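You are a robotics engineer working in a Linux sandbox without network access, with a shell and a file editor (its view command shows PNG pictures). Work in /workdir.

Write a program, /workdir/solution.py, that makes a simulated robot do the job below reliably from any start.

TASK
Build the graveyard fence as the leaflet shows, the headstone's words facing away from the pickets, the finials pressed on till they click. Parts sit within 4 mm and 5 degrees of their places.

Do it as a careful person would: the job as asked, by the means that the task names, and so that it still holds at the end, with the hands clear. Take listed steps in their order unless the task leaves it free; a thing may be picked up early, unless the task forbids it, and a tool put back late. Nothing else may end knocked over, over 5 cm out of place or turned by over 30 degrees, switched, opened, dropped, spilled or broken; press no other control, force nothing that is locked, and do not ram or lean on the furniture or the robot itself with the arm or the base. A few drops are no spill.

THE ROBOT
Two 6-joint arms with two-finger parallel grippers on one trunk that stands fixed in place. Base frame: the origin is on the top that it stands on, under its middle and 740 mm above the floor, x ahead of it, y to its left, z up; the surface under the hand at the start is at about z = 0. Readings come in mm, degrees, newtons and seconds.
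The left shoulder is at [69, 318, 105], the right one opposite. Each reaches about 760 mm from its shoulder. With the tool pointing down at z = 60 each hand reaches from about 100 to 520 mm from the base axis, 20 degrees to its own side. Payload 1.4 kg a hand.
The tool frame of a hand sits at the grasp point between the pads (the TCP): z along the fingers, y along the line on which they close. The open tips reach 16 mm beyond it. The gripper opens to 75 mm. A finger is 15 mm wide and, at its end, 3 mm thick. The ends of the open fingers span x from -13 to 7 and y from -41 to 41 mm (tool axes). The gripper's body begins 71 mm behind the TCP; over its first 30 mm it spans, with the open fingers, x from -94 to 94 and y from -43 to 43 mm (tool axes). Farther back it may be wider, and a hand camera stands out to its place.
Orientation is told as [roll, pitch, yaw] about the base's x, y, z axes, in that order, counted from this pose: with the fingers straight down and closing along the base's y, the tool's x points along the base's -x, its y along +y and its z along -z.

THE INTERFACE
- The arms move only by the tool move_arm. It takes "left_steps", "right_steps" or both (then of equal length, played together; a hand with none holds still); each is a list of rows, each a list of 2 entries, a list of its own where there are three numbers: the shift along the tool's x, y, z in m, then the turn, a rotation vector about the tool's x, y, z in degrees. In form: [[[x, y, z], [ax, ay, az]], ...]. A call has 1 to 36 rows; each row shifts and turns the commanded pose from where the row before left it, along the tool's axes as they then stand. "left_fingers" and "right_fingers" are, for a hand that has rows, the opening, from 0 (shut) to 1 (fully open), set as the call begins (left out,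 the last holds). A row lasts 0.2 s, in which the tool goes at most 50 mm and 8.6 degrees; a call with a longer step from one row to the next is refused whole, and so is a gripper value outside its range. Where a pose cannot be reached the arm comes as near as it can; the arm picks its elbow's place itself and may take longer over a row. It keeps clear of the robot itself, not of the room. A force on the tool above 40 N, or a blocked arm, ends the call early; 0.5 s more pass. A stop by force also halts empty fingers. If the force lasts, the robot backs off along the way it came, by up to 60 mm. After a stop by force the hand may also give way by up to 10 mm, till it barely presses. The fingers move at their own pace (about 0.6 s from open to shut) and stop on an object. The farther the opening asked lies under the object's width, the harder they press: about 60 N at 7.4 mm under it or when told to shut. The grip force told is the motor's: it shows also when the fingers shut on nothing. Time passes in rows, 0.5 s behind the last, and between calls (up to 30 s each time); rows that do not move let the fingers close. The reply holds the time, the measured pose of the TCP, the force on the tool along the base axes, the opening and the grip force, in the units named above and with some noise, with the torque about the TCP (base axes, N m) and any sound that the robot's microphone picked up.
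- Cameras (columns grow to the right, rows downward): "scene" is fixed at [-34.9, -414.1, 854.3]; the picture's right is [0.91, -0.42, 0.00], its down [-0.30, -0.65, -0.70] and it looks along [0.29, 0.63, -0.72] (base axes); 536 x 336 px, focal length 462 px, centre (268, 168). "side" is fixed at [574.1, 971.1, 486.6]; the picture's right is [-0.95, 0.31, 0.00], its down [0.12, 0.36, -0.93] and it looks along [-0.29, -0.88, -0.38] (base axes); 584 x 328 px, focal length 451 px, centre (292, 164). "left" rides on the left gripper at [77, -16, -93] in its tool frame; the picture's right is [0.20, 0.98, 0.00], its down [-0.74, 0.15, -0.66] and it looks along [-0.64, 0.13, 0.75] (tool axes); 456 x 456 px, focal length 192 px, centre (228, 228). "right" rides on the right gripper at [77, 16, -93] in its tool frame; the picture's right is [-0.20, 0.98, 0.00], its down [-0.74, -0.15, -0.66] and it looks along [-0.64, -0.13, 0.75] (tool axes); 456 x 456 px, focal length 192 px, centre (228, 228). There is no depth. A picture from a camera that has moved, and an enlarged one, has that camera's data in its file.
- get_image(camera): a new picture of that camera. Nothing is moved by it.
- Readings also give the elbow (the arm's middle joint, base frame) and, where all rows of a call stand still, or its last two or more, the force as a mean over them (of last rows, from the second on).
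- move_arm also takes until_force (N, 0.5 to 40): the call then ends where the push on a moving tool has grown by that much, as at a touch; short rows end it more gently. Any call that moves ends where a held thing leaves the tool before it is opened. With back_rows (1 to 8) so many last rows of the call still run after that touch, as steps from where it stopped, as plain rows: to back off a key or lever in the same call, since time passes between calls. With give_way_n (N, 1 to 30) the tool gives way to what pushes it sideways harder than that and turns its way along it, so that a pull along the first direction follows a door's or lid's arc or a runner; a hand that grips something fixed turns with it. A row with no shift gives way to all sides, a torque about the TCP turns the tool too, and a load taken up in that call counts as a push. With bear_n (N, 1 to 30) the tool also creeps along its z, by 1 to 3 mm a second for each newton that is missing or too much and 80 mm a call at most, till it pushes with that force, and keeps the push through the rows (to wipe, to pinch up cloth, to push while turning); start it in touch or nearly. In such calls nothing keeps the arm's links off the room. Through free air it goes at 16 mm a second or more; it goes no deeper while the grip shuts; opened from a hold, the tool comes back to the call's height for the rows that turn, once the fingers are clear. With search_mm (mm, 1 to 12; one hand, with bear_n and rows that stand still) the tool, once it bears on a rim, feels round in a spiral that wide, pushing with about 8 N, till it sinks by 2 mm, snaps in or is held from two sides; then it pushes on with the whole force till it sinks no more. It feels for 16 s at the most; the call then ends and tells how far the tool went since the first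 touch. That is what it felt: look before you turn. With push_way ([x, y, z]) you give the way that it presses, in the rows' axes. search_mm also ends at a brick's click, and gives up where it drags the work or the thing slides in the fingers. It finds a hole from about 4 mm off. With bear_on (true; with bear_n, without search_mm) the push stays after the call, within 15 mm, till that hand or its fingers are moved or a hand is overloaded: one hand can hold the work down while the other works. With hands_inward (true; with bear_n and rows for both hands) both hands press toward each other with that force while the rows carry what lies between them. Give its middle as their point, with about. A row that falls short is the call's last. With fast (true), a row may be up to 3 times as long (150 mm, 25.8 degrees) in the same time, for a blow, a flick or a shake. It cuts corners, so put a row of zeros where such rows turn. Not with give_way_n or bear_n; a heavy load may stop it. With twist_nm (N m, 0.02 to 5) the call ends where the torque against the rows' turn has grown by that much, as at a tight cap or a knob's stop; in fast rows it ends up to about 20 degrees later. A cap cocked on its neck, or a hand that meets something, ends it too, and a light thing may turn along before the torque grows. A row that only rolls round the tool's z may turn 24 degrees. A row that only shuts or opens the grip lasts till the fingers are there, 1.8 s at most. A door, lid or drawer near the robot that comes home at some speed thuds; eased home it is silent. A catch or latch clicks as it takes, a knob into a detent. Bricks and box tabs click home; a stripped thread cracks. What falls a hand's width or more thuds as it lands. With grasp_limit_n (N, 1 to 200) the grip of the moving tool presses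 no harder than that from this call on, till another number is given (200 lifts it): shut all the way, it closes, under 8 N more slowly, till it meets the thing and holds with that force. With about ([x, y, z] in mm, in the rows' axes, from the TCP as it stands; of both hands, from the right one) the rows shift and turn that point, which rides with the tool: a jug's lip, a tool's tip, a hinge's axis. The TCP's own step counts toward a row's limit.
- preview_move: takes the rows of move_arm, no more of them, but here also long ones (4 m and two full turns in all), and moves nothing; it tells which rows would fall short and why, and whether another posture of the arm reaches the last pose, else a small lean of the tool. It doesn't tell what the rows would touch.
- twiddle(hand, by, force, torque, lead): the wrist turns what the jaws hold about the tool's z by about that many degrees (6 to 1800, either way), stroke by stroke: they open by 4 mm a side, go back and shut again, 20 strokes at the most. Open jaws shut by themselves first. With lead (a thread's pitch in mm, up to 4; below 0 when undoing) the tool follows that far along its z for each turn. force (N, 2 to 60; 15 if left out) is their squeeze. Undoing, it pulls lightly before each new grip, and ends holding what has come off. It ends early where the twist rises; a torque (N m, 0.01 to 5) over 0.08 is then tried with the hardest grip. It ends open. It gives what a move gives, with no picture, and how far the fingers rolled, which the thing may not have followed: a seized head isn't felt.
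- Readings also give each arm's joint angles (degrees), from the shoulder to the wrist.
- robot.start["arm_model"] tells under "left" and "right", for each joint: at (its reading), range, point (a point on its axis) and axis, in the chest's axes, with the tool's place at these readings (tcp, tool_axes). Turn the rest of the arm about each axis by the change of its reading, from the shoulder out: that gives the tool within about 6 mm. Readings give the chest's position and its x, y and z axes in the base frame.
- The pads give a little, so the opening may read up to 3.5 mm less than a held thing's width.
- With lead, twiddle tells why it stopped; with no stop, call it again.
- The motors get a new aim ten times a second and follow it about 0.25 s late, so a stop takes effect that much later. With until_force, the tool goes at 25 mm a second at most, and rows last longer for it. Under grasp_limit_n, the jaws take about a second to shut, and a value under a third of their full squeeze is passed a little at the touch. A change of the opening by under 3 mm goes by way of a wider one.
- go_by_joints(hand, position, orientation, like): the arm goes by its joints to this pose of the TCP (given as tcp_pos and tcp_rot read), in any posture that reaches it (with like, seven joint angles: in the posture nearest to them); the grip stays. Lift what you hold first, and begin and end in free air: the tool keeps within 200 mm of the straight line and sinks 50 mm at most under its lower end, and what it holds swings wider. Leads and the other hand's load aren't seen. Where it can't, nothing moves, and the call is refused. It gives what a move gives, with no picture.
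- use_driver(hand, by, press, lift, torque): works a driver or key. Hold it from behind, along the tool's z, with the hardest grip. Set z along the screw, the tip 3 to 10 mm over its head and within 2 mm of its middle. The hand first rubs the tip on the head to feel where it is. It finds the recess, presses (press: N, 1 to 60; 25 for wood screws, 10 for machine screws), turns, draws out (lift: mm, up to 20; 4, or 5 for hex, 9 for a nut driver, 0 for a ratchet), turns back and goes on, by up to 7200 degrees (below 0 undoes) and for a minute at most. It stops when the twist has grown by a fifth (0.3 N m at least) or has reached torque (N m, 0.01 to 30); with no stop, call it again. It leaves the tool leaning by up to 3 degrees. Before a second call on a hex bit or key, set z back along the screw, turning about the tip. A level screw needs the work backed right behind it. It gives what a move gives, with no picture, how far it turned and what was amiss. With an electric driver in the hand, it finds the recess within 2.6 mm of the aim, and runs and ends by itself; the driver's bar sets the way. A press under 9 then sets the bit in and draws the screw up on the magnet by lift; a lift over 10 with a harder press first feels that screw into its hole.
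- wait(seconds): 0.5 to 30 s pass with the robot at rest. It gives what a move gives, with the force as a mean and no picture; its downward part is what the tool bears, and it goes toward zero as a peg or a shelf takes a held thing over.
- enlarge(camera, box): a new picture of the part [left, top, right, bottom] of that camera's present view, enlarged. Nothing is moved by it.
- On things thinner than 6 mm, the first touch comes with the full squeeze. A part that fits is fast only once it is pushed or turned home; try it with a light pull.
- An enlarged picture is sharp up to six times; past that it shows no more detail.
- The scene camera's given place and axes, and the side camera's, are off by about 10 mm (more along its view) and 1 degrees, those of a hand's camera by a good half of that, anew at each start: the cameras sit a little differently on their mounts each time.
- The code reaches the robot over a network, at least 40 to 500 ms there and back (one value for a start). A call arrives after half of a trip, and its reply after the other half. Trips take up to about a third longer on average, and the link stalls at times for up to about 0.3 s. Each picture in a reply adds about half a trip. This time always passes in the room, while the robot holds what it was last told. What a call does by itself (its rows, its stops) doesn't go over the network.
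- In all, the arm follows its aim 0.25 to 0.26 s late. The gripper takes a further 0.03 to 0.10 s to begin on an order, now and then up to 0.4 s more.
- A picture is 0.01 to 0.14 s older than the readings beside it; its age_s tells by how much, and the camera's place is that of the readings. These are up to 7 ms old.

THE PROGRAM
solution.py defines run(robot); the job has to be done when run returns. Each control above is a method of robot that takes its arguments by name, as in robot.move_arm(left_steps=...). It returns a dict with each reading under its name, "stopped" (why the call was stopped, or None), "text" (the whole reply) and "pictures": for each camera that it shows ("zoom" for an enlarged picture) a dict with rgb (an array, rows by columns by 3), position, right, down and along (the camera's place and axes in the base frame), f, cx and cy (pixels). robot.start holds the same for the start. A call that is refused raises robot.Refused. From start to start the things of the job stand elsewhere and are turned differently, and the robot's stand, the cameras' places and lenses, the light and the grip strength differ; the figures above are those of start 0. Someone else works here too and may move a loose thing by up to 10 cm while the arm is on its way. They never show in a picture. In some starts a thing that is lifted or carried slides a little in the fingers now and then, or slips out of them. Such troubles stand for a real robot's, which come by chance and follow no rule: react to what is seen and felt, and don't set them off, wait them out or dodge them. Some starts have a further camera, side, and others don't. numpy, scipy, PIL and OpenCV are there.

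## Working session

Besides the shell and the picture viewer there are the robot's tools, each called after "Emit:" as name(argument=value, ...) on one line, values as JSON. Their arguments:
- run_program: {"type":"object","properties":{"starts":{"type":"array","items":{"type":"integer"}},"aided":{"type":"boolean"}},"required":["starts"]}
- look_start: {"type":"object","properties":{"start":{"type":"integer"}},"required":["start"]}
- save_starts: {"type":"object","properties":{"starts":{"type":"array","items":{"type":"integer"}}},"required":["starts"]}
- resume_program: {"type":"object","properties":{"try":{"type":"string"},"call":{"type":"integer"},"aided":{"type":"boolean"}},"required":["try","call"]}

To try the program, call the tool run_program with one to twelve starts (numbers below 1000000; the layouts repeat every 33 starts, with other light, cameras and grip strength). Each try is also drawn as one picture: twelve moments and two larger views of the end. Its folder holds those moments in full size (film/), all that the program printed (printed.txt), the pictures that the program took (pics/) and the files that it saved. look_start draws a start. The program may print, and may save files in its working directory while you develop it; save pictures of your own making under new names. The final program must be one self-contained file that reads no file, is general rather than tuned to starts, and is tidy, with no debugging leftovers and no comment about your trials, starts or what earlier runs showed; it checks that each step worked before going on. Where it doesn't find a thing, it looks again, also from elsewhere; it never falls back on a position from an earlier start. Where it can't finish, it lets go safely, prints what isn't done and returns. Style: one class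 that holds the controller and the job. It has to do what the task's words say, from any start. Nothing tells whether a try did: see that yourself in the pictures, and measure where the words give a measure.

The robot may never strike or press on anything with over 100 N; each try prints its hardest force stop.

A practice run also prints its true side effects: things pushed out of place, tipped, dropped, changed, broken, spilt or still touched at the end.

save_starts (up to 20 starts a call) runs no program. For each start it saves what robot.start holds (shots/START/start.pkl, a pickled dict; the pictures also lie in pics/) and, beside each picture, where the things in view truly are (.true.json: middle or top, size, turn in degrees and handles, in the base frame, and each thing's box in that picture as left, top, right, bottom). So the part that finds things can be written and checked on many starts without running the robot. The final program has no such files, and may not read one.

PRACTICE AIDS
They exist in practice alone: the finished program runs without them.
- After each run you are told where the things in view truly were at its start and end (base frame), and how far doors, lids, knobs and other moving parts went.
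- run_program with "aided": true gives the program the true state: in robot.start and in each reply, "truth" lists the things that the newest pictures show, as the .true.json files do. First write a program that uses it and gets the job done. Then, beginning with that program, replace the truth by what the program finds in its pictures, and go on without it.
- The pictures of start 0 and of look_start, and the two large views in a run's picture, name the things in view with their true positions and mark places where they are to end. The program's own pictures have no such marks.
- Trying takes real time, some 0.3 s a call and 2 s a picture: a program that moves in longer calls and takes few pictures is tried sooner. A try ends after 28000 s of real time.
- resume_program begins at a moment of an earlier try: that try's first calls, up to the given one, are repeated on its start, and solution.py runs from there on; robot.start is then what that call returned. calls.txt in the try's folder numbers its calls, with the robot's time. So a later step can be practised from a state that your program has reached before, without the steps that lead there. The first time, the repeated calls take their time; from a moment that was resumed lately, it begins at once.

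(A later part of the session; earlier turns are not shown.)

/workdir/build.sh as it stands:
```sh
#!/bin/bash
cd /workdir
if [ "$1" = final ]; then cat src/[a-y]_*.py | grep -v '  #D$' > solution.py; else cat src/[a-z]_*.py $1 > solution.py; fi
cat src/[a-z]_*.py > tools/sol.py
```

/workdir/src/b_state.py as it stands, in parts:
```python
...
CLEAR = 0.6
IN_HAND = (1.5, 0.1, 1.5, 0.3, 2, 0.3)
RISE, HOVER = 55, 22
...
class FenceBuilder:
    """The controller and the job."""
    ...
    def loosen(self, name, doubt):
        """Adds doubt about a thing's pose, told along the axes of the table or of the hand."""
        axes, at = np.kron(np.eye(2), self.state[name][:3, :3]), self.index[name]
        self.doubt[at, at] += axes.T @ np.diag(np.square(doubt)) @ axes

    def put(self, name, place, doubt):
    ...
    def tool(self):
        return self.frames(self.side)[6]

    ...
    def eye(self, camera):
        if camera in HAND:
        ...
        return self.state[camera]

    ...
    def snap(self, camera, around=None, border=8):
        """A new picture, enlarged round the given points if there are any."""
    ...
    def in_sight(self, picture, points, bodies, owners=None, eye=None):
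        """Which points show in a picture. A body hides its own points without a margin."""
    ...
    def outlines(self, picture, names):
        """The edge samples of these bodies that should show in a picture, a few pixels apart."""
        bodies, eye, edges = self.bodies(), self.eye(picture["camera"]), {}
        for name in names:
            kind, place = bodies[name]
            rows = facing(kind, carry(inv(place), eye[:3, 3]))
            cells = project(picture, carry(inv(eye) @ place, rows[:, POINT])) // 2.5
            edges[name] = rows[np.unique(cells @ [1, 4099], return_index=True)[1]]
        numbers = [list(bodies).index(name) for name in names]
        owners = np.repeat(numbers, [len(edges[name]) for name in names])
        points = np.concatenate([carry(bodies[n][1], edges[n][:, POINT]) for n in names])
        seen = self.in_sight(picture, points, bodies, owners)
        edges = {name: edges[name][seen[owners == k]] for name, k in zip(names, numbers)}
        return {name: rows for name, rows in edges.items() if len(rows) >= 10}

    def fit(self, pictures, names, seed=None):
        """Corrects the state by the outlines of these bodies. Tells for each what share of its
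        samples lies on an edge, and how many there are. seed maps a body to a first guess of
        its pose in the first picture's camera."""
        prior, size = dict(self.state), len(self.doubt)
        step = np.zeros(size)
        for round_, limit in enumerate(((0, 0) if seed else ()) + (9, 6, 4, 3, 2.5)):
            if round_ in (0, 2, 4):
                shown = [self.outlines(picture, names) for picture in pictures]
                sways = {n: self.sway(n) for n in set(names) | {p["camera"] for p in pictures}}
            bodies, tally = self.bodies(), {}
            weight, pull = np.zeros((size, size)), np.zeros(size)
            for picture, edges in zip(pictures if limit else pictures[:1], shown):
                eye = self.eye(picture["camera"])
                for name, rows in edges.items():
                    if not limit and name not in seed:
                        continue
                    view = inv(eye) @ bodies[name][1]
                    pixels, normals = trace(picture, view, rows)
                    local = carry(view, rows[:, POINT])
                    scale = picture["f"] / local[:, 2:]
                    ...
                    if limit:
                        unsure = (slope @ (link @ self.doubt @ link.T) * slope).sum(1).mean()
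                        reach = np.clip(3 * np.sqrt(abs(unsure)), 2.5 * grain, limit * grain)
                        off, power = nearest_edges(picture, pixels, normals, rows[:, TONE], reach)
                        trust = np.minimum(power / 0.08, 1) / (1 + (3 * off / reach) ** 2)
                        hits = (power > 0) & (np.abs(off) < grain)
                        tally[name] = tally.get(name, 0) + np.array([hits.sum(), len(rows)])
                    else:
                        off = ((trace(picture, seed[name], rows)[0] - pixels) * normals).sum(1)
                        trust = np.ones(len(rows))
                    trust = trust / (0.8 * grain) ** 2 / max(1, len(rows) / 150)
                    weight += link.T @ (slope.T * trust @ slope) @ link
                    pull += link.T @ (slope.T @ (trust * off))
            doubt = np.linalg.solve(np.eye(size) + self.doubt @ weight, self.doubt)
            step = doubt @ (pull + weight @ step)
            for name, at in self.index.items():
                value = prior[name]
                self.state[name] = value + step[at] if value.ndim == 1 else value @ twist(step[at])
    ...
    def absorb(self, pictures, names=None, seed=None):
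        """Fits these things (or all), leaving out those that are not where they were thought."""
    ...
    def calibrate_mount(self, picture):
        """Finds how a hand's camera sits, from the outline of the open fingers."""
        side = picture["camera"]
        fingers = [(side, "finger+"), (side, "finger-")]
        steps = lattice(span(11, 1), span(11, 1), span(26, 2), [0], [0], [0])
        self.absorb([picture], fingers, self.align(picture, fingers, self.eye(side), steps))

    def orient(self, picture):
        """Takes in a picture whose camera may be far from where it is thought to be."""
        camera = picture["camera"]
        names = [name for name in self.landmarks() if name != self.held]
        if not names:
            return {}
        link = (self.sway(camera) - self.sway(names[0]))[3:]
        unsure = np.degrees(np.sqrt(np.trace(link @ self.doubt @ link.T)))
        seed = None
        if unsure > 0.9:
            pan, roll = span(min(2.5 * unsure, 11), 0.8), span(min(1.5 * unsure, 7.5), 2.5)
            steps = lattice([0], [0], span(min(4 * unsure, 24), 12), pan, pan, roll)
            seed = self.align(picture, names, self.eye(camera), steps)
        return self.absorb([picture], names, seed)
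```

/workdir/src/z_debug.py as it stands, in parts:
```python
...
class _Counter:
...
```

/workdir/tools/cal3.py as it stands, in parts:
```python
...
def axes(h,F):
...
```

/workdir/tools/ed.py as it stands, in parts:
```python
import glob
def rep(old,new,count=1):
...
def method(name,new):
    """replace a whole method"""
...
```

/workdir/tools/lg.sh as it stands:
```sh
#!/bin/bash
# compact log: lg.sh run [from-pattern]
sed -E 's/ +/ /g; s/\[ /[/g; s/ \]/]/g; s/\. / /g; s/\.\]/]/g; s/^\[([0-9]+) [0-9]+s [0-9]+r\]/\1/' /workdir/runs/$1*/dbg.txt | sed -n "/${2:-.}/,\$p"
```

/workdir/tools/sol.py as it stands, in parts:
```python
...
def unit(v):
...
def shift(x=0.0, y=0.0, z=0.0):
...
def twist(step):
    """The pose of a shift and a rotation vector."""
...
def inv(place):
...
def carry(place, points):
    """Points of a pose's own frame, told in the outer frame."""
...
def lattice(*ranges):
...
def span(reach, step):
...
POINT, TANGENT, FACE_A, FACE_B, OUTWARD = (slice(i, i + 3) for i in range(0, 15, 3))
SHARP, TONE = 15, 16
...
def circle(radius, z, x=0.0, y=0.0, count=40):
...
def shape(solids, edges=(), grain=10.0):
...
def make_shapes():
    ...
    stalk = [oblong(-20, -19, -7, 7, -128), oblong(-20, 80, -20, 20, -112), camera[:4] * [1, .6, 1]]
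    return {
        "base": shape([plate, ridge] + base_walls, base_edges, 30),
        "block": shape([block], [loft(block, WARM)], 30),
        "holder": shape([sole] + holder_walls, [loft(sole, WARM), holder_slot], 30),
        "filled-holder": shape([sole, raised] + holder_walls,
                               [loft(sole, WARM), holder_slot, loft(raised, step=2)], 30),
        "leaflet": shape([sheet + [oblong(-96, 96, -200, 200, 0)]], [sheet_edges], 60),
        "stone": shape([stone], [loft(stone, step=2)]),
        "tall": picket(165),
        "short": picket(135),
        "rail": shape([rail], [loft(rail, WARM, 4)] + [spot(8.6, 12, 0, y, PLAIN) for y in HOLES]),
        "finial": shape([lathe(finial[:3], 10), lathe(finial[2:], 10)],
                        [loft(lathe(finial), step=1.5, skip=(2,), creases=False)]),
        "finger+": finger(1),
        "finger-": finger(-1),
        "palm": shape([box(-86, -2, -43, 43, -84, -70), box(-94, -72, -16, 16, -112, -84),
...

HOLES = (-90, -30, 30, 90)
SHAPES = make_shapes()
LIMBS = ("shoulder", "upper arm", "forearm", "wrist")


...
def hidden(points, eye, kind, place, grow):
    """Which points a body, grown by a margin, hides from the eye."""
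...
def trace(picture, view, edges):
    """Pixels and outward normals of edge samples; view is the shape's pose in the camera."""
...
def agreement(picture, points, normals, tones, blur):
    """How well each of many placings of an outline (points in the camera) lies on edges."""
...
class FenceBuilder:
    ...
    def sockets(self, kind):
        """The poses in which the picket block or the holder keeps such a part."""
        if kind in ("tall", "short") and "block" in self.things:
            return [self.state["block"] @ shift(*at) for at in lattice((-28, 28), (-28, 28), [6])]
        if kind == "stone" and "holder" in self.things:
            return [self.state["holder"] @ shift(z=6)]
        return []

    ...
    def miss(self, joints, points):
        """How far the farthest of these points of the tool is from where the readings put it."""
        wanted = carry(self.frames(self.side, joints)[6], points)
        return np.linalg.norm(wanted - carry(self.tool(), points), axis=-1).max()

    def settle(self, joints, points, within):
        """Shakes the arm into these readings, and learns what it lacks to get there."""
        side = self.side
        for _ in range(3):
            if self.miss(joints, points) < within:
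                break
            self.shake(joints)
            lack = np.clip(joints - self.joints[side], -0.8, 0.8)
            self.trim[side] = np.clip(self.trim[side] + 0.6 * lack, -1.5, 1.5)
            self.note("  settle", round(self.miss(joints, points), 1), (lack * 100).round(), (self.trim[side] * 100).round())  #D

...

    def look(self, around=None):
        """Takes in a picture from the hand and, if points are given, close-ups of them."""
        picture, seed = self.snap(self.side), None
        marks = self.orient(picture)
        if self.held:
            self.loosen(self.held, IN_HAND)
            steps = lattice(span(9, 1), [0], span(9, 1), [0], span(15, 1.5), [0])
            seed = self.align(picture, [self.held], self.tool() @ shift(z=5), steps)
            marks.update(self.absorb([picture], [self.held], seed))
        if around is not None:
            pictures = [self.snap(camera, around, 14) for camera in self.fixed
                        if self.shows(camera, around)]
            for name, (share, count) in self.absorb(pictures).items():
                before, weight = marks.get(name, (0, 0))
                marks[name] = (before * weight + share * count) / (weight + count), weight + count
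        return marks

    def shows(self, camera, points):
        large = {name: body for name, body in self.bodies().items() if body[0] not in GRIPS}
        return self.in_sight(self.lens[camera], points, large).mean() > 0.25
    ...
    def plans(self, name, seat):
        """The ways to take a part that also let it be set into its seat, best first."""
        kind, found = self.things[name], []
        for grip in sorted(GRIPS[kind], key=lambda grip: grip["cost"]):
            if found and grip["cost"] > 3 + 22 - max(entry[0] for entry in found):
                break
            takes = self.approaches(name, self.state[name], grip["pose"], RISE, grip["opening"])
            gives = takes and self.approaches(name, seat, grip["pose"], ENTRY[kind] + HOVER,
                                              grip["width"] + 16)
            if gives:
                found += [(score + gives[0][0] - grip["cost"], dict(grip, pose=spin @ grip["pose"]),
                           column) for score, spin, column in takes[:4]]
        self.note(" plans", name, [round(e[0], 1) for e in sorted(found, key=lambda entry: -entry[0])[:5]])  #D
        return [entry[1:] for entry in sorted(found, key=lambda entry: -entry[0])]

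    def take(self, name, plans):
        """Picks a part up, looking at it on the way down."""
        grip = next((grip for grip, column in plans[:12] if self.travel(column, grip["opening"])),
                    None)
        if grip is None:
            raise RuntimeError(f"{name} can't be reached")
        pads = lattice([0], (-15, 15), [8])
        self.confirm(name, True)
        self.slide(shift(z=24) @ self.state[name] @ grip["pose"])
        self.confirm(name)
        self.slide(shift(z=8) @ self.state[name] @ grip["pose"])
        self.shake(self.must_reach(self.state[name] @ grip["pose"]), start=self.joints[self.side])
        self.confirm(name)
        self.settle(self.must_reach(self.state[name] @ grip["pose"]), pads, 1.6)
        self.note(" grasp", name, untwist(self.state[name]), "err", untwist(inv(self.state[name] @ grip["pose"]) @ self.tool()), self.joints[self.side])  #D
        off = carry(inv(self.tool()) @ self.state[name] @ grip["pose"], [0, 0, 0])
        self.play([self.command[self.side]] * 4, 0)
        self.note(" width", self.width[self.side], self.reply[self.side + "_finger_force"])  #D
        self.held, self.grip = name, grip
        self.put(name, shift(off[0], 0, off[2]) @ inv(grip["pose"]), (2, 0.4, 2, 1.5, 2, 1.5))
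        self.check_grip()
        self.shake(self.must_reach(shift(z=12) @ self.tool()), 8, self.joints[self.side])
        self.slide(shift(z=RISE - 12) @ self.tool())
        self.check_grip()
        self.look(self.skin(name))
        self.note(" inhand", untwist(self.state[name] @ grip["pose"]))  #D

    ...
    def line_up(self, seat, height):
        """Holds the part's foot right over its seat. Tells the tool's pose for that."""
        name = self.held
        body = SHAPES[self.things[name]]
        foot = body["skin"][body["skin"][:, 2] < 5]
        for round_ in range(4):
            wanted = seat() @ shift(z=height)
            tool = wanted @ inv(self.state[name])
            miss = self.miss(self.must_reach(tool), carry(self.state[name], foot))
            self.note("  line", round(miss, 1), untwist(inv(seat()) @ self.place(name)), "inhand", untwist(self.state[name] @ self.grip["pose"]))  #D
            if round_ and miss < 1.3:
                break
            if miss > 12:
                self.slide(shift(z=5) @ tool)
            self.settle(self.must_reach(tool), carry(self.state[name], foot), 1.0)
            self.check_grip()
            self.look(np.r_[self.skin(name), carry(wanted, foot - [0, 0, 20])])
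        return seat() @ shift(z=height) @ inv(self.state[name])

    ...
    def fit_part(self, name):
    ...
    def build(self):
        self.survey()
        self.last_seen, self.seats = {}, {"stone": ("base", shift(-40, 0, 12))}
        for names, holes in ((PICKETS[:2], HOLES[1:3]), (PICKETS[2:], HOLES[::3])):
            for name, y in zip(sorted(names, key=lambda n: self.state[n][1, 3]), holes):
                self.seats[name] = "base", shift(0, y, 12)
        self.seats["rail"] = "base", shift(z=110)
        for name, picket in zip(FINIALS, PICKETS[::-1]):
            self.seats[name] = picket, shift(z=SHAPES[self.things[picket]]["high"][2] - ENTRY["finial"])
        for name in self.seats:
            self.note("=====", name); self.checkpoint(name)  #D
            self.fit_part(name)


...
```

View /workdir/v/a.png

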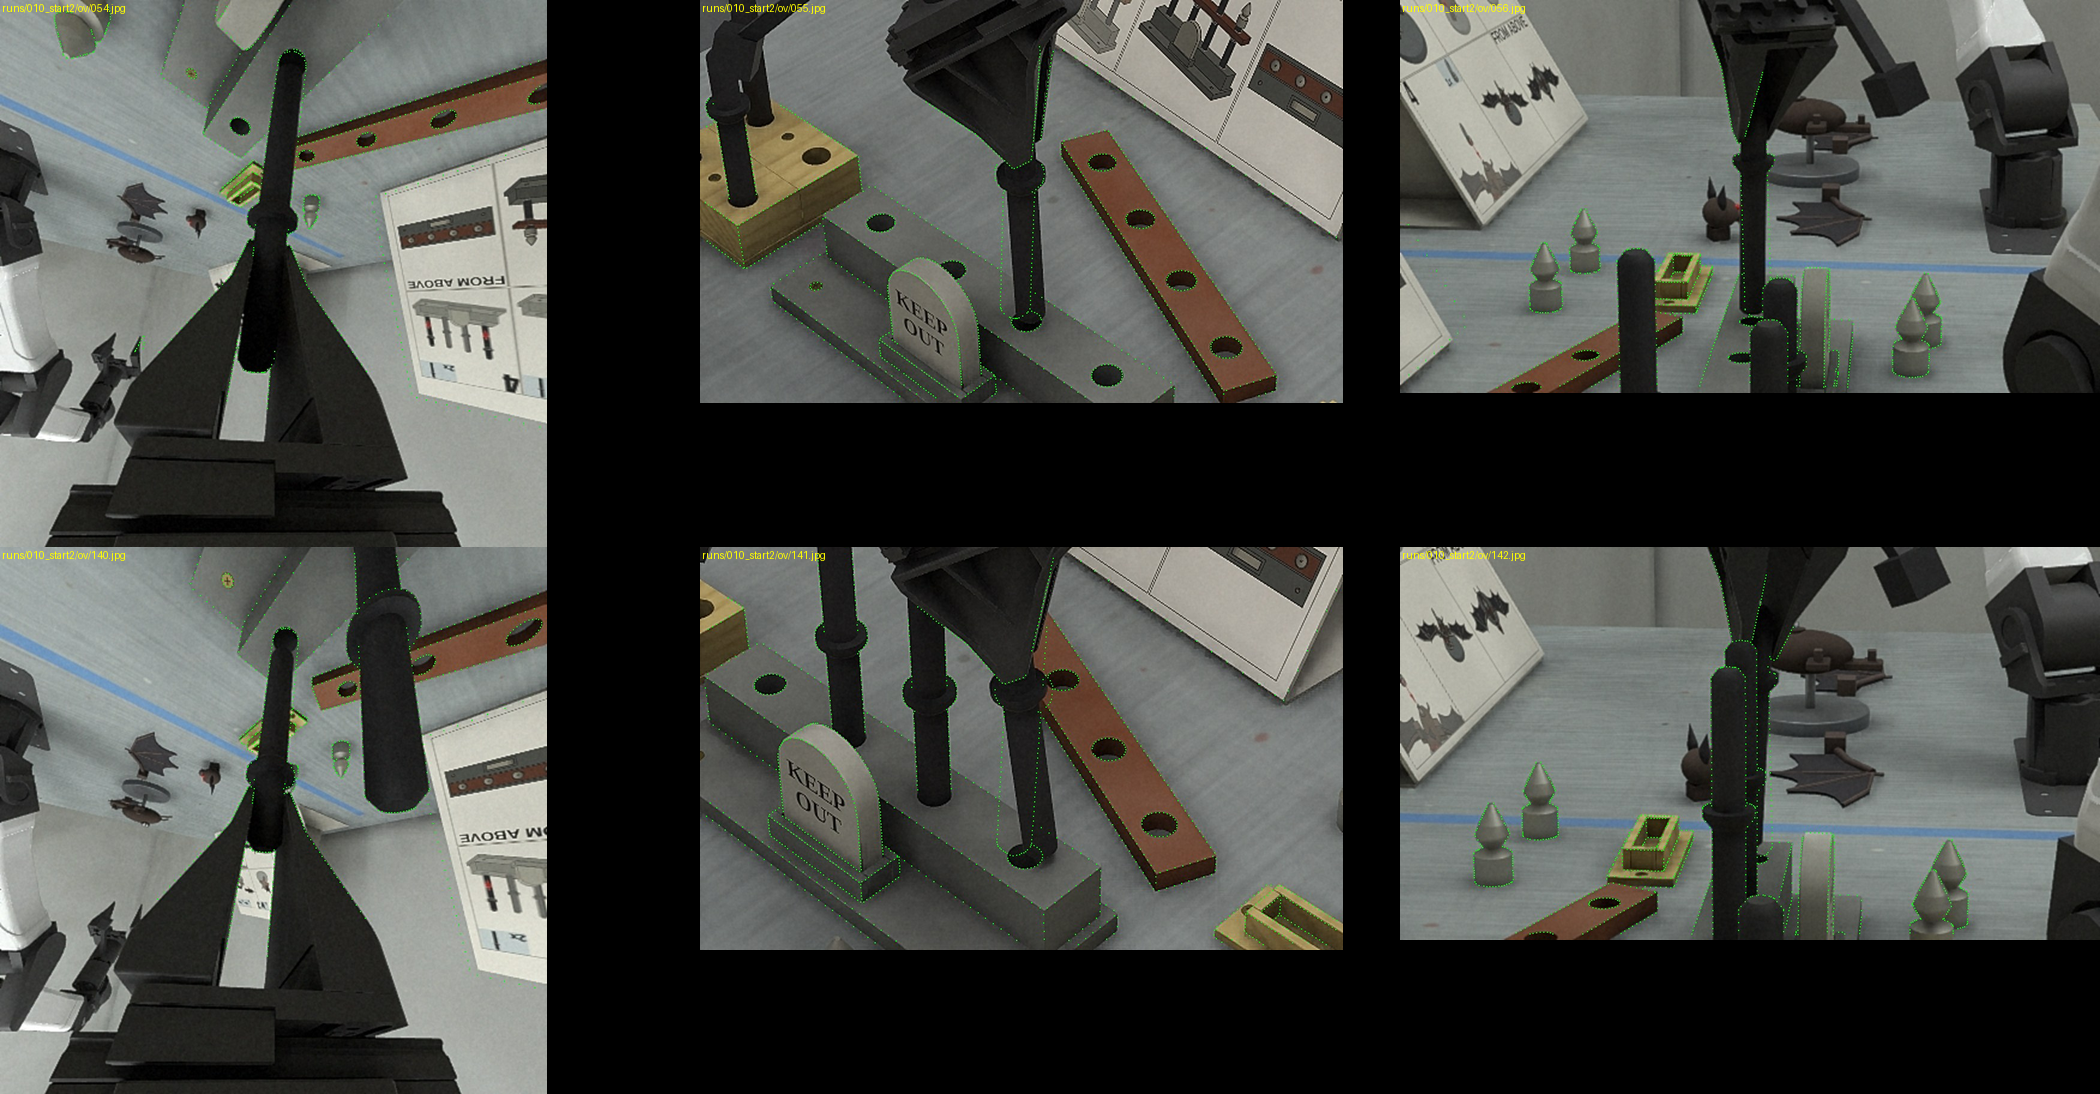

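```bash
cd /workdir && PYTHONPATH=tools python3 - <<'EOF'
from ed import *
rep('''        "stone": shape([stone]''','''        "base holes": shape([[circle(9, z, 0, y, 8) for z in (43, 44)] for y in HOLES]),
        "block holes": shape([[circle(9, z, x, y, 8) for z in (33, 34)] for x, y in SOCKETS]),
        "stone": shape([stone]''')
rep('''HOLES = (-90, -30, 30, 90)
''','''HOLES = (-90, -30, 30, 90)
SOCKETS = lattice((-28, 28), (-28, 28))
BLACK = ("tall", "short", "finger+", "finger-", "palm", "shoulder", "mast")
''')
rep('''shift(*at) for at in lattice((-28, 28), (-28, 28), [6])]''','''shift(x, y, 6) for x, y in SOCKETS]''')
rep('''        seen = self.in_sight(picture, points, bodies, owners)
''','''        seen = self.in_sight(picture, points, bodies, owners)
        black = np.array([kind in BLACK for kind, _ in bodies.values()])[owners]
        beyond = points + 600 * unit(points - eye[:3, 3])
        for number, (kind, place) in enumerate(bodies.values()):
            backdrop = kind if kind in BLACK else kind + " holes"
            asked = seen & black & (owners != number)
            if backdrop in SHAPES and asked.any():  # black on black shows no edge
                seen[asked] = ~hidden(beyond[asked], eye[:3, 3], backdrop, place, 2.0)
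''')
rep('''seed maps a body to a first guess of
        its pose in the first picture's camera."""''','''seed maps a body to a first guess of
        where the pictures show it."""''')
rep('''        step = np.zeros(size)
''','''        step, first_eyes = np.zeros(size), [self.eye(picture["camera"]) for picture in pictures]
''')
rep('''for picture, edges in zip(pictures if limit else pictures[:1], shown):''','''for picture, edges, first_eye in zip(pictures, shown, first_eyes):''')
rep('''                        off = ((trace(picture, seed[name], rows)[0] - pixels) * normals).sum(1)
                        trust = np.ones(len(rows))''','''                        guess = trace(picture, inv(first_eye) @ seed[name], rows)[0]
                        off, trust = ((guess - pixels) * normals).sum(1), np.ones(len(rows))''')
method('align','''
    def align(self, pictures, names, pivot, steps, blur=2.0):
        """A seed for fit: of the given steps about a pivot, the one that lays these bodies
        together best on the pictures' edges."""
        moves, bodies = pivot @ twist(steps) @ inv(pivot), self.bodies()
        scores = -0.03 * np.linalg.norm(steps / (np.abs(steps).max(0) + 1e-9), axis=1)
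        for picture in pictures:
            back = inv(self.eye(picture["camera"]))
            rows = [np.c_[carry(bodies[name][1], edges[:, POINT]),
                          trace(picture, back @ bodies[name][1], edges)[1], edges[:, TONE]]
                    for name, edges in self.outlines(picture, names).items()]
            if rows:
                rows = self.random.permutation(np.concatenate(rows))[:200]
                scores += min(1, len(rows) / 60) * np.concatenate([
                    agreement(picture, carry(batch, rows[:, :3]), rows[:, 3:5], rows[:, 5], blur)
                    for batch in np.array_split(back @ moves, len(moves) // 2000 + 1)])
        return {name: moves[scores.argmax()] @ bodies[name][1] for name in names}
''')
rep("self.align(picture, fingers,","self.align([picture], fingers,")
rep("self.align(picture, names,","self.align([picture], names,")
method('look','''
    def look(self, around=None):
        """Takes in a picture from the hand and, if points are given, close-ups of them."""
        pictures = [self.snap(self.side)]
        marks = self.orient(pictures[0])
        if around is not None:
            pictures += [self.snap(camera, around, 14) for camera in self.fixed
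                         if self.shows(camera, around)]
        if self.held:
            self.loosen(self.held, IN_HAND)
        if self.held or len(pictures) > 1:
            marks = self.absorb(pictures)
        if self.held and marks.get(self.held, (1, 0))[0] < 0.8:
            self.loosen(self.held, SLIPPED)
            steps = lattice(span(10, 1), [0], span(10, 1), [0], span(16, 1), [0])
            seed = self.align(pictures, [self.held], self.tool() @ shift(z=5), steps)
            marks.update(self.absorb(pictures, [self.held], seed))
        return marks
''')
rep('IN_HAND = (1.5, 0.1, 1.5, 0.3, 2, 0.3)','IN_HAND, SLIPPED = (0.6, 0.05, 0.6, 0.1, 0.5, 0.1), (4, 0.3, 4, 1, 6, 1)')
rep('''        self.doubt[at, at] += axes.T @ np.diag(np.square(doubt)) @ axes
''','''        if name == self.held:  # it turns about the pads, not about its own foot
            axes[3:, :3] = np.radians(np.cross(np.eye(3), self.state[name][:3, 3])) @ axes[:3, :3]
        self.doubt[at, at] += axes.T @ np.diag(np.square(doubt)) @ axes
''')
rep('''        return np.linalg.norm(wanted - carry(self.tool(), points), axis=-1).max()''','''        return np.linalg.norm((wanted - carry(self.tool(), points)) * [1, 1, 0.6], axis=-1).max()''')
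rep("self.trim[side] + 0.6 * lack","self.trim[side] + 0.5 * lack")
rep("if round_ and miss < 1.3:","if round_ and miss < 2:")
rep("carry(self.state[name], foot), 1.0)","carry(self.state[name], foot), 1.7)")
rep("pads, 1.6)","pads, 1.8)")
rep("[round(e[0], 1) for e in","[round(float(e[0]), 1) for e in")
rep('''        for name in self.seats:
            self.note("=====", name); self.checkpoint(name)  #D
            self.fit_part(name)
''','''        self.assemble()

    def assemble(self):
        for name in self.seats:
            if name in self.fitted: continue
            self.note("=====", name); self.checkpoint(name)  #D
            self.fit_part(name)
            self.fitted.add(name)
''')
EOF
cat > tools/resume.sh <<'EOF'
#!/bin/bash
# resume.sh run call [python statement]
f=$(ls /workdir/runs/$1*/ck_$(printf %04d $2).pkl)
cat > /tmp/res.py <<EOT
def run(robot):
    b = FenceBuilder.__new__(FenceBuilder); b.__dict__.update(pickle.load(open("$f", "rb")))
    b.robot, b.reply = _Counter(robot), robot.start; _N[1] = $2
    $3
    b.assemble()
EOT
/workdir/build.sh /tmp/res.py
EOF
chmod +x tools/resume.sh; ls runs/010_start2/*.pkl; tools/resume.sh 010 204 'b.fitted={"stone","tall 0","tall 1"}'; sed -n 203,206p runs/010_start2/calls.txt | cut -c1-100
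```

```text
runs/010_start2/ck_0018.pkl
runs/010_start2/ck_0072.pkl
runs/010_start2/ck_0149.pkl
runs/010_start2/ck_0204.pkl
203 392.9 s enlarge
204 393.2 s enlarge
205 394.2 s preview_move
206 397.7 s move_arm
```

Emit:
resume_program(try="010_start2", call=204)

```text
start 2: the program crashed; ended at 703 s after 174 calls; force stops 0; side effects: gf finial0 is still touched; picture: runs/011_start2/film.png
truly, at the start (base frame, mm): short picket middle [222.0, 353.0, 74.0], turned -90.0 degrees; tall picket middle [278.0, 353.0, 89.0], turned -90.0 degrees; tall picket middle [278.0, 298.0, 89.0], turned -81.0 degrees; short picket middle [222.0, 297.0, 74.0], turned -90.0 degrees; fence cross rail middle [377.0, 102.0, 6.0], turned -114.0 degrees; small headstone middle [330.0, -85.0, 44.0], turned -90.0 degrees; finial middle [410.0, -132.0, 24.0], turned -86.0 degrees; finial middle [159.0, 52.0, 24.0], turned -94.0 degrees; finial middle [150.0, 1.0, 24.0], turned -59.0 degrees; finial middle [419.0, -43.0, 24.0], turned 101.0 degrees; bat head middle [312.0, -223.0, 25.0], turned -150.0 degrees; fence leaflet middle [581.0, 237.0, 133.0], turned -96.0 degrees; right bat wing middle [234.0, -277.0, 8.0], turned 180.0 degrees; bat body middle [257.0, -435.0, 42.0], turned 180.0 degrees; bat leaflet middle [614.0, -435.0, 133.0], turned -90.0 degrees
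truly, at the end (base frame, mm): short picket middle [255.0, 211.0, 79.0], turned -123.0 degrees; tall picket middle [256.0, 150.0, 95.0], turned -153.0 degrees; tall picket middle [256.0, 90.0, 95.0], turned -135.0 degrees; short picket middle [256.0, 30.0, 80.0], turned -89.0 degrees; fence cross rail middle [255.0, 120.0, 116.0], turned -90.0 degrees; small headstone middle [216.0, 120.0, 50.0], turned -90.0 degrees; finial middle [255.0, 211.0, 157.0], turned -55.0 degrees; finial middle [159.0, 52.0, 24.0], turned -94.0 degrees; finial middle [256.0, 30.0, 157.0], turned -44.0 degrees; finial middle [419.0, -43.0, 24.0], turned 101.0 degrees; fence leaflet middle [581.0, 237.0, 133.0], turned -96.0 degrees; bat body middle [257.0, -435.0, 42.0], turned 180.0 degrees; bat leaflet middle [614.0, -435.0, 133.0], turned -90.0 degrees
Traceback (most recent call last):
  File "solution.py", line 1437, in run
    b.assemble()
    ~~~~~~~~~~^^
  File "solution.py", line 1386, in assemble
    self.fit_part(name)
    ~~~~~~~~~~~~~^^^^^^
  File "solution.py", line 1365, in fit_part
    self.insert(name)
    ~~~~~~~~~~~^^^^^^
  File "solution.py", line 1347, in insert
    self.press(seat() @ inv(self.state[name]), force)
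    ~~~~~~~~~~^^^^^^^^^^^^^^^^^^^^^^^^^^^^^^^^^^^^^^^
  File "solution.py", line 1304, in press
    self.shake(joints + give, count, self.command[side] - self.trim[side])
    ~~~~~~~~~~^^^^^^^^^^^^^^^^^^^^^^^^^^^^^^^^^^^^^^^^^^^^^^^^^^^^^^^^^^^^
  File "solution.py", line 1018, in shake
    self.play(path + self.trim[self.side])
    ~~~~~~~~~^^^^^^^^^^^^^^^^^^^^^^^^^^^^^
  File "solution.py", line 1003, in play
    raise RuntimeError(self.reply["stopped"] or "a pose was out of reach")
RuntimeError: a pose was out of reach
```

```bash
cd /workdir; tail -1 runs/011_start2/dbg.txt | cut -c1-30; tools/lg.sh 011 ===== | grep -vE 'look|settle|plans' | cut -c1-150
```

```text
[377 702s 931r]   press 18 [-0
204 ===== short 1
204 travel [-9.4 -30.5 112.4 85.5 68.9 -69.6] 2
215 grasp short 1 [216 281.7 5.9 0.1 -0.1 88.5] err [0.3 0.4 0.6 -0.3 -0.5 -0.1] [-9.4 -32.2 126.2 75.2 68.9 -70]
216 width 14.7 51.6
221 inhand [0.3 0.3 -0.7 0 0.5 -0.3]
221 travel [55.6 -0.6 91 61.6 90.2 -5.6] 2
224 line 11.6 [1.2 2.4 55.7 -0.1 0.4 -0.1] inhand [0 0.3 -0.6 0 0.6 -0.3]
229 line 0.8 [0.3 0.7 36.5 -0.2 -0.1 -0.2] inhand [0.4 0.3 -1.1 0 0.5 -0.2]
230 lower 21 [0.1 -0.4 20.4 0.1 -0.3 -0] [0.6, -0.9, -0.2] 14.7
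231 lower -4 [-0.6 0 -0.2 -0.2 0.1 -0.1] [0.7, -1.3, 2.7] 14.7
232 press 6 [-2.1 -1 1 -0.2 0.6 0] [-0.2, 0.8, 3.1] 14.7
233 relaxed [0.1 -0.9 0 -0.1 0.2 0.2]
238 SEATED short 1 [0.2 0.1 0.1]
238 ===== short 0
238 travel [-38.5 -33.4 115.8 80.9 60.9 -64] 2
248 grasp short 0 [216.7 338 5.9 0.1 0.1 91.7] err [-1.1 -0.5 -2.5 0.2 -0.7 0.7] [-38.9 -37.5 129.9 70.5 60.4 -64.7]
249 width 14.7 52.1
254 inhand [1.7 0.3 1.9 -0.2 0.7 -0.6]
254 travel [13.9 -29.5 113.7 67.7 67.2 -42.4] 2
257 line 12.7 [-0.3 -1.2 58 0.1 -0 0.7] inhand [1.2 0.2 2.1 -0.5 1.4 -0.9]
262 line 1.3 [-0.4 -1.1 37.8 -0.9 0.3 0.3] inhand [1.6 0.2 1.7 -0.7 0.7 -1.2]
263 lower 21 [0.5 -0.1 21.1 -0 -0.1 -0.2] [-0.9, 1.1, -1.9] 14.7
264 lower -4 [0.2 -0.3 -0.6 -0.3 -0.2 -0.1] [-0.1, 0.8, 1.5] 14.7
265 press 6 [0.2 -2 0.7 -0.5 -0 -0.1] [-1.3, 0.1, 4.3] 14.7
266 relaxed [0.1 -0.5 -0.1 -0.1 -0.1 -0.1]
271 SEATED short 0 [0.2 0.1 0]
271 ===== rail
271 travel [36.7 21.8 88.4 66 84.6 -78.7] 2
282 grasp rail [368.7 86.1 0.2 0.2 -0 155.8] err [0.1 -0 0.8 -0.3 -0.1 0.4] [36.6 24 98.1 53.7 84.7 -78.8]
283 width 31.1 51.9
288 inhand [-1.9 0.3 -0.5 0.8 0.1 -0.1]
288 travel [47.9 -3.8 85.2 83.8 87.8 -43.3] 2
291 line 18.2 [-5.3 1.9 91 4 4.7 0.3] inhand [-1.9 0.3 -0.6 0.8 0.2 -0.1]
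297 line 2.8 [1.1 1.1 71.4 0.2 -0.2 -0.1] inhand [-1.8 0.3 -0.7 0.7 0.2 -0.1]
301 line 2.5 [2 -0.1 72.9 1.5 1.5 -0.1] inhand [-1.9 0.3 -0.7 0.7 0.2 -0]
305 line 1.6 [1 0.2 73 1.6 1.7 -0] inhand [-1.9 0.3 -0.7 0.7 0.2 -0]
306 lower 56 [0.1 -0.9 58 0.1 0.3 0.1] [-0.3, -0.6, -0.5] 31.1
307 lower 26 [0.5 -0.4 24.6 -0.6 -0.4 -0.2] [1.2, 0.7, -1.0] 31.1
308 lower -4 [-0 -0.2 -0.1 -0.1 0.1 0] [0.8, -1.3, 3.8] 31.1
309 press 6 [-0.1 0.4 0.4 0.1 0.2 0] [-0.1, -0.1, 4.3] 31.1
310 relaxed [0 -0 -0 -0.1 0.2 0]
315 SEATED rail [1.1 0.3 0.2]
315 ===== finial 0
315 travel [75.6 -5.3 121.1 35.5 92.1 -1.8] 2
326 grasp finial 0 [140.7 -12.9 0.3 0.1 -0 -1.1] err [0.4 -0.1 0.4 -0.2 -0.1 0.3] [75.9 -1.2 130.5 21.9 92.6 -1.2]
327 width 21.8 51.9
330 inhand [-1.1 0.2 0.8 0.4 -0 -0.3]
330 travel [55.7 -1.4 91.5 61.2 90.2 -6.6] 2
333 line 12.0 [-1.1 2.6 38.2 0 -0.8 -0.2] inhand [-1.1 0.3 0.7 0.3 0.5 -0.2]
337 line 0.1 [-0 -0 19 -0.6 -0.2 -0.1] inhand [-0.9 0.2 0.6 0.3 -0 -0.1]
338 lower 3 [-0.3 -0.2 4.8 0.1 0.1 -0] [0.4, 1.1, 0.1] 21.8
339 lower -4 [0.7 -1.6 0.7 -0.5 -0.3 -0.1] [0.4, -0.9, 2.4] 21.8
340 !! {'heard': 'snap'}
340 press 6 [0.5 -1.3 1.2 -0.4 0 -0.1] [0.6, 1.1, 4.5] 21.8
341 press 12 [0.3 -2.4 2.2 -0.6 0.2 -0.2] [0.2, 0.1, 11.3] 21.8
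342 press 18 [0.3 -2.1 2.9 -0.7 0.2 -0] [-0.5, 0.0, 14.7] 21.8
343 press 24 [-0.7 -2 1.1 -0.5 0.6 -0.1] [0.2, -0.6, 21.7] 21.8
344 relaxed [1.3 0.1 -0.1 0.2 0.3 0.2]
349 SEATED finial 0 [0.1 0.2 0.4]
349 ===== finial 1
349 travel [51.4 42.7 59.7 41.1 86.6 -9.2] 2
361 grasp finial 1 [399.7 -149.6 0.1 -0.1 -0 -1.5] err [0.6 0.7 -0.9 0.1 -0 -0] [51.6 43.4 71 29 86.7 -8.8]
362 width 21.8 52.1
365 inhand [-0.8 0.1 0.9 -0.2 -0.4 -0]
365 travel [25.2 -33.7 116.2 61.9 89.4 -5.4] 2
368 line 13.8 [1.6 -3.1 41.2 -0.1 -0.3 0.1] inhand [-0.7 0.2 0.7 -0.2 0.4 -0]
372 line 1.1 [-0.1 0.9 19.8 -0.2 0.1 0.5] inhand [-0.5 0.1 0.6 -0.2 0.1 -0.1]
373 lower 3 [-0.9 0.5 3.7 0.3 0.3 -0.1] [1.7, 0.3, 0.6] 21.8
374 !! {'heard': 'snap'}
374 lower -4 [0.3 0.8 -0.4 -0.2 0.1 0.2] [0.1, -0.5, 2.3] 21.8
375 press 6 [0 -2.4 0.8 -0.3 0.1 -0.3] [0.1, 1.7, 4.1] 21.8
376 press 12 [0.2 -2.1 -0.5 -0.2 0.3 -0.1] [0.1, -1.2, 8.5] 21.8
377 press 18 [-0.6 -3.3 0.3 -0.7 0.6 -0.2] [0.4, 1.2, 13.3] 21.8
```

```bash
cd /workdir; awk -F'[][ ]' '$2>=315 && $2<=349 {printf "%s:%s:%s:%s ", $2,$3,$4,$8}' runs/011_start2/dbg.txt; echo; tools/lg.sh 011 '===== finial 0' | grep look | head -24 | cut -c1-220; cat src/e_job.py
```

```text
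315:578s:749r:look 315:578s:749r:rail 315:578s:749r:0 315:578s:750r:finial 315:578s:750r:travel 318:584s:755r:look 320:584s:757r:look 322:587s:760r:look 325:593s:766r:look 326:597s:770r:settle 326:597s:770r:finial 327:599s:772r:21.8 330:603s:781r:look 330:603s:781r:look 330:603s:781r: 330:603s:781r:travel 333:607s:787r:look 333:607s:788r:look 333:607s:788r:line 334:611s:794r:settle 335:615s:800r:settle 336:615s:802r:look 337:615s:803r:look 337:615s:803r:line 338:621s:812r:lower 339:625s:819r:lower 340:628s:824r:!! 340:628s:824r:press 341:631s:828r:press 342:634s:833r:press 343:637s:839r:press 344:638s:841r:relaxed 347:642s:846r:look 349:642s:848r:look 349:642s:848r:finial 349:642s:848r:1 349:642s:848r:finial 349:642s:848r:travel 
318 look [69] ['left'] base:0.96/116 rail:1.00/21 short1:1.00/60 finial0:0.90/79 finial1:0.97/39 finial3:0.71/93 holder:0.86/138
320 look [70, 71, 72] ['left', 'scene', 'side'] base:0.86/428 rail:0.99/101 short1:1.00/60 finial0:0.86/249 finial1:0.95/39 finial3:0.72/221 holder:0.87/138 stone:0.90/115
322 look [73] ['left'] base:0.97/91 rail:0.90/20 short1:1.00/40 finial0:0.93/89 finial1:0.91/34 finial3:0.74/108 holder:0.98/91
325 look [74] ['left'] base:0.92/62 rail:1.00/13 short1:0.97/34 finial0:0.97/93 finial1:0.85/13 finial3:0.78/108 holder:0.94/34
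330 look [75] ['left'] base:0.98/119 rail:1.00/26 short1:1.00/59 finial1:0.97/36 finial3:0.67/98 holder:0.85/117
330 look [76] ['left'] base:0.98/119 rail:1.00/26 short1:1.00/59 finial0:0.98/65 finial1:0.97/37 finial3:0.67/100 holder:0.85/118
333 look [77] ['left'] base:0.86/59 rail:0.99/106 tall0:0.97/58 short1:0.97/36 finial1:1.00/16 finial2:0.97/35 holder:1.00/13
333 look [78] ['left'] base:0.86/59 rail:0.99/106 tall0:0.97/58 short1:0.97/36 finial0:0.91/68 finial1:1.00/16 finial2:0.97/35 holder:0.92/13
336 look [79] ['left'] base:0.91/64 rail:0.99/108 tall0:0.98/60 short1:0.93/27 finial2:1.00/36
337 look [80, 81] ['left', 'side'] base:0.91/64 rail:0.98/169 tall0:0.97/72 short1:0.95/38 finial0:0.88/97 finial2:1.00/36 tall1:1.00/19
347 look [82] ['left'] base:0.80/51 rail:0.98/94 tall0:0.93/56 finial0:0.99/82 finial1:1.00/28 finial2:0.97/37 holder:1.00/30
349 look [83, 84, 85] ['left', 'scene', 'side'] base:0.86/69 rail:0.92/324 tall0:0.97/157 finial0:0.85/235 finial1:1.00/28 finial2:0.97/37 holder:1.00/30 tall1:0.97/71 stone:1.00/54
352 look [86] ['left'] finial1:0.85/87 finial2:0.67/54 holder:0.75/28
354 look [87, 88, 89] ['left', 'scene', 'side'] finial1:0.83/276 finial2:0.80/246 holder:0.81/490 rail:1.00/59 tall1:1.00/12 short0:0.75/20
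356 look [90] ['left'] finial1:0.95/88 finial2:0.80/46 holder:0.96/67
359 look [91] ['left'] finial1:0.89/97 finial2:0.71/41 holder:0.92/91
365 look [92] ['left'] finial2:0.60/45 holder:0.87/67
365 look [93] ['left'] finial1:0.99/69 finial2:0.62/45 holder:0.87/67
368 look [94] ['left'] base:0.97/144 block:1.00/46 rail:0.92/227 tall0:0.99/68 tall1:0.99/68 short0:0.98/47 short1:1.00/23 finial0:0.96/70 stone:0.88/95
368 look [95] ['left'] base:0.97/144 block:1.00/46 rail:0.92/227 tall0:0.99/68 tall1:0.99/69 short0:0.98/47 short1:1.00/23 finial0:0.97/70 finial1:0.86/73 stone:0.88/94
371 look [96] ['left'] base:0.92/262 block:1.00/60 rail:0.96/222 tall0:0.99/71 tall1:0.97/71 short0:0.98/44 short1:1.00/31 finial0:0.93/68 holder:0.95/19 stone:0.89/109
372 look [97, 98] ['left', 'side'] base:0.93/261 block:1.00/59 rail:0.97/404 tall0:0.99/71 tall1:0.97/72 short0:0.95/58 short1:1.00/41 finial0:0.93/67 finial1:0.95/95 holder:0.85/151 stone:0.92/142 finial2:0.92/61
    # ------------------------------------------------------------ handling one part

    def look(self, around=None):
        """Takes in a picture from the hand and, if points are given, close-ups of them."""
        pictures = [self.snap(self.side)]
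        marks = self.orient(pictures[0])
        if around is not None:
            pictures += [self.snap(camera, around, 14) for camera in self.fixed
                         if self.shows(camera, around)]
        if self.held:
            self.loosen(self.held, IN_HAND)
        if self.held or len(pictures) > 1:
            marks = self.absorb(pictures)
        if self.held and marks.get(self.held, (1, 0))[0] < 0.8:
            self.loosen(self.held, SLIPPED)
            steps = lattice(span(10, 1), [0], span(10, 1), [0], span(16, 1), [0])
            seed = self.align(pictures, [self.held], self.tool() @ shift(z=5), steps)
            marks.update(self.absorb(pictures, [self.held], seed))
        return marks

    def shows(self, camera, points):
        large = {name: body for name, body in self.bodies().items() if body[0] not in GRIPS}
        return self.in_sight(self.lens[camera], points, large).mean() > 0.25

    def confirm(self, name, closely=False):
        """Looks at a part, and forgets its place if it is not there."""
        self.loosen(name, NUDGED)
        share, count = self.look(self.skin(name) if closely else None).get(name, (1, 0))
        if share < 0.55 and count > 25:
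            self.forget(name)
            raise RuntimeError(f"{name} is not where it was")

    def forget(self, name):
        self.last_seen[name] = self.middle(name)
        del self.things[name]
        self.held = None if self.held == name else self.held

    def locate(self, name):
        """Finds a missing part: first near where it was seen last, then on the whole table."""
        near = self.around(self.last_seen[name], 160) if name in self.last_seen else ()
        if name not in self.things:
            if not (len(near) and self.search([name], near, True, 3)
                    or self.search([name], fallen=True)):
                raise RuntimeError(f"{name} was not found")
            if name == "stone":
                self.read_words()

    def seat(self, name):
        """Where a part belongs."""
        owner, offset = self.seats[name]
        return self.state[owner] @ offset

    def offset(self, name, seat):
        """How far a part is from a seat: sideways and upward at its foot, and by what angle."""
        off = inv(seat) @ self.place(name)
        spins = turn(2, np.arange(0, 360, SYMMETRY[self.things[name]]))
        angle = (np.degrees(np.arccos(min(off[2, 2], 1))) if len(spins) > 2
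                 else np.linalg.norm(untwist(off @ spins)[:, 3:], axis=1).min())
        return np.hypot(*off[:2, 3]), off[2, 3], angle

    def plans(self, name, seat):
        """The ways to take a part that also let it be set into its seat, best first."""
        kind, found = self.things[name], []
        for grip in sorted(GRIPS[kind], key=lambda grip: grip["cost"]):
            if found and grip["cost"] > 3 + 22 - max(entry[0] for entry in found):
                break
            takes = self.approaches(name, self.state[name], grip["pose"], RISE, grip["opening"])
            gives = takes and self.approaches(name, seat, grip["pose"], ENTRY[kind] + HOVER,
                                              grip["width"] + 16)
            if gives:
                found += [(score + gives[0][0] - grip["cost"], dict(grip, pose=spin @ grip["pose"]),
                           column) for score, spin, column in takes[:4]]
        self.note(" plans", name, [round(float(e[0]), 1) for e in sorted(found, key=lambda entry: -entry[0])[:5]])  #D
        return [entry[1:] for entry in sorted(found, key=lambda entry: -entry[0])]

    def take(self, name, plans):
        """Picks a part up, looking at it on the way down."""
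        grip = next((grip for grip, column in plans[:12] if self.travel(column, grip["opening"])),
                    None)
        if grip is None:
            raise RuntimeError(f"{name} can't be reached")
        pads = lattice([0], (-15, 15), [8])
        self.confirm(name, True)
        self.slide(shift(z=24) @ self.state[name] @ grip["pose"])
        self.confirm(name)
        self.slide(shift(z=8) @ self.state[name] @ grip["pose"])
        self.shake(self.must_reach(self.state[name] @ grip["pose"]), start=self.joints[self.side])
        self.confirm(name)
        self.settle(self.must_reach(self.state[name] @ grip["pose"]), pads, 1.8)
        self.note(" grasp", name, untwist(self.state[name]), "err", untwist(inv(self.state[name] @ grip["pose"]) @ self.tool()), self.joints[self.side])  #D
        off = carry(inv(self.tool()) @ self.state[name] @ grip["pose"], [0, 0, 0])
        self.play([self.command[self.side]] * 4, 0)
        self.note(" width", self.width[self.side], self.reply[self.side + "_finger_force"])  #D
        self.held, self.grip = name, grip
        self.put(name, shift(off[0], 0, off[2]) @ inv(grip["pose"]), (2, 0.4, 2, 1.5, 2, 1.5))
        self.check_grip()
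        self.shake(self.must_reach(shift(z=12) @ self.tool()), 8, self.joints[self.side])
        self.slide(shift(z=RISE - 12) @ self.tool())
        self.check_grip()
        self.look(self.skin(name))
        self.note(" inhand", untwist(self.state[name] @ grip["pose"]))  #D

    def check_grip(self):
        if not -4.5 < self.width[self.side] - self.grip["width"] < 3:
            raise RuntimeError(f"{self.held} is not held well")

    def line_up(self, seat, height):
        """Holds the part's foot right over its seat. Tells the tool's pose for that."""
        name = self.held
        body = SHAPES[self.things[name]]
        foot = body["skin"][body["skin"][:, 2] < 5]
        for round_ in range(4):
            wanted = seat() @ shift(z=height)
            tool = wanted @ inv(self.state[name])
            miss = self.miss(self.must_reach(tool), carry(self.state[name], foot))
            self.note("  line", round(miss, 1), untwist(inv(seat()) @ self.place(name)), "inhand", untwist(self.state[name] @ self.grip["pose"]))  #D
            if round_ and miss < 2:
                break
            if miss > 12:
                self.slide(shift(z=5) @ tool)
            self.settle(self.must_reach(tool), carry(self.state[name], foot), 1.7)
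            self.check_grip()
            self.look(np.r_[self.skin(name), carry(wanted, foot - [0, 0, 20])])
        return seat() @ shift(z=height) @ inv(self.state[name])

    def press(self, tool, force, count=10):
        """Pushes down with about this force, given that the tool is held up at this pose."""
        side, joints = self.side, self.must_reach(tool)
        frames = chain(side, joints)
        axes, points = joint_lines(side, frames)
        torques = np.cross(axes, carry(frames[6], [0, 0, 8]) - points) @ [0, 0, -force / 1000]
        give = np.degrees(torques / STIFFNESS)
        self.shake(joints + give, count, self.command[side] - self.trim[side])
        self.bend[side] = FLEX * (self.command[side] - self.trim[side] - self.joints[side])

    def relax(self):
        """Takes the push off."""
        side = self.side
        rest = self.joints[side] - self.bend[side]
        self.bend[side] = np.zeros(6)
        self.play(np.linspace(self.command[side], rest + self.trim[side], 4))

    def insert(self, name):
        """Brings the held part to its seat and works it in."""
        kind, side = self.things[name], self.side
        entry = ENTRY[kind]
        ways = self.approaches(name, self.seat(name), inv(self.state[name]), entry + HOVER,
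                               self.grip["width"] + 16)
        spin = next((spin for _, spin, column in ways[:10] if self.travel(column)), None)
        if spin is None:
            raise RuntimeError(f"the seat of {name} can't be reached")

        def seat():
            return self.seat(name) @ spin

        def lower(height, count):
            tool = seat() @ shift(z=height) @ inv(self.state[name])
            self.shake(self.must_reach(tool), count, self.command[side] - self.trim[side])
            self.note("  lower", height, untwist(inv(seat()) @ self.place(name)), self.reply[side + "_wrist_force"], self.width[side])  #D
            return self.offset(name, seat())[1]

        self.check_grip()
        self.look()
        for attempt in range(4):
            self.line_up(seat, entry + 5)
            if lower(entry - 11, 20) < entry - 5:
                break
            self.slide(seat() @ shift(z=entry + 8) @ inv(self.state[name]))
            self.look()
        else:
            raise RuntimeError(f"{name} does not go in")
        if entry > 40:
            lower(26, 20)
        lower(-4, 16)
        for force in (6, 12, 18, 24) if kind == "finial" else (6,):
            self.press(seat() @ inv(self.state[name]), force)
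            self.note("  press", force, untwist(inv(seat()) @ self.place(name)), self.reply[side + "_wrist_force"], self.width[side])  #D
            if "click" in self.reply["text"]:
                break
        self.relax()
        self.note("  relaxed", untwist(inv(seat()) @ self.place(name)))  #D
        self.let_go(entry + HOVER)

    def let_go(self, rise):
        name, place = self.held, self.place(self.held)
        self.play([self.command[self.side]] * 3, min(self.grip["width"] + 16, 75))
        self.held = None
        self.put(name, place, (1.5, 1.5, 3, 1.5, 1.5, 1.5))
        self.slide(shift(z=max(rise, RISE)) @ self.tool())

    def fit_part(self, name):
        self.locate(name)
        self.take(name, self.plans(name, self.seat(name)))
        self.insert(name)
        self.confirm(name, True)
        self.note(" SEATED", name, np.array(self.offset(name, self.seat(name))))  #D

    # ------------------------------------------------------------ the job

    def build(self):
        self.survey()
        self.last_seen, self.seats = {}, {"stone": ("base", shift(-40, 0, 12))}
        for names, holes in ((PICKETS[:2], HOLES[1:3]), (PICKETS[2:], HOLES[::3])):
            for name, y in zip(sorted(names, key=lambda n: self.state[n][1, 3]), holes):
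                self.seats[name] = "base", shift(0, y, 12)
        self.seats["rail"] = "base", shift(z=110)
        for name, picket in zip(FINIALS, PICKETS[::-1]):
            self.seats[name] = picket, shift(z=SHAPES[self.things[picket]]["high"][2] - ENTRY["finial"])
        self.assemble()

    def assemble(self):
        for name in self.seats:
            if name in self.fitted: continue
            self.note("=====", name); self.checkpoint(name)  #D
            self.fit_part(name)
            self.fitted.add(name)


def run(robot):
    FenceBuilder(robot).build()
```

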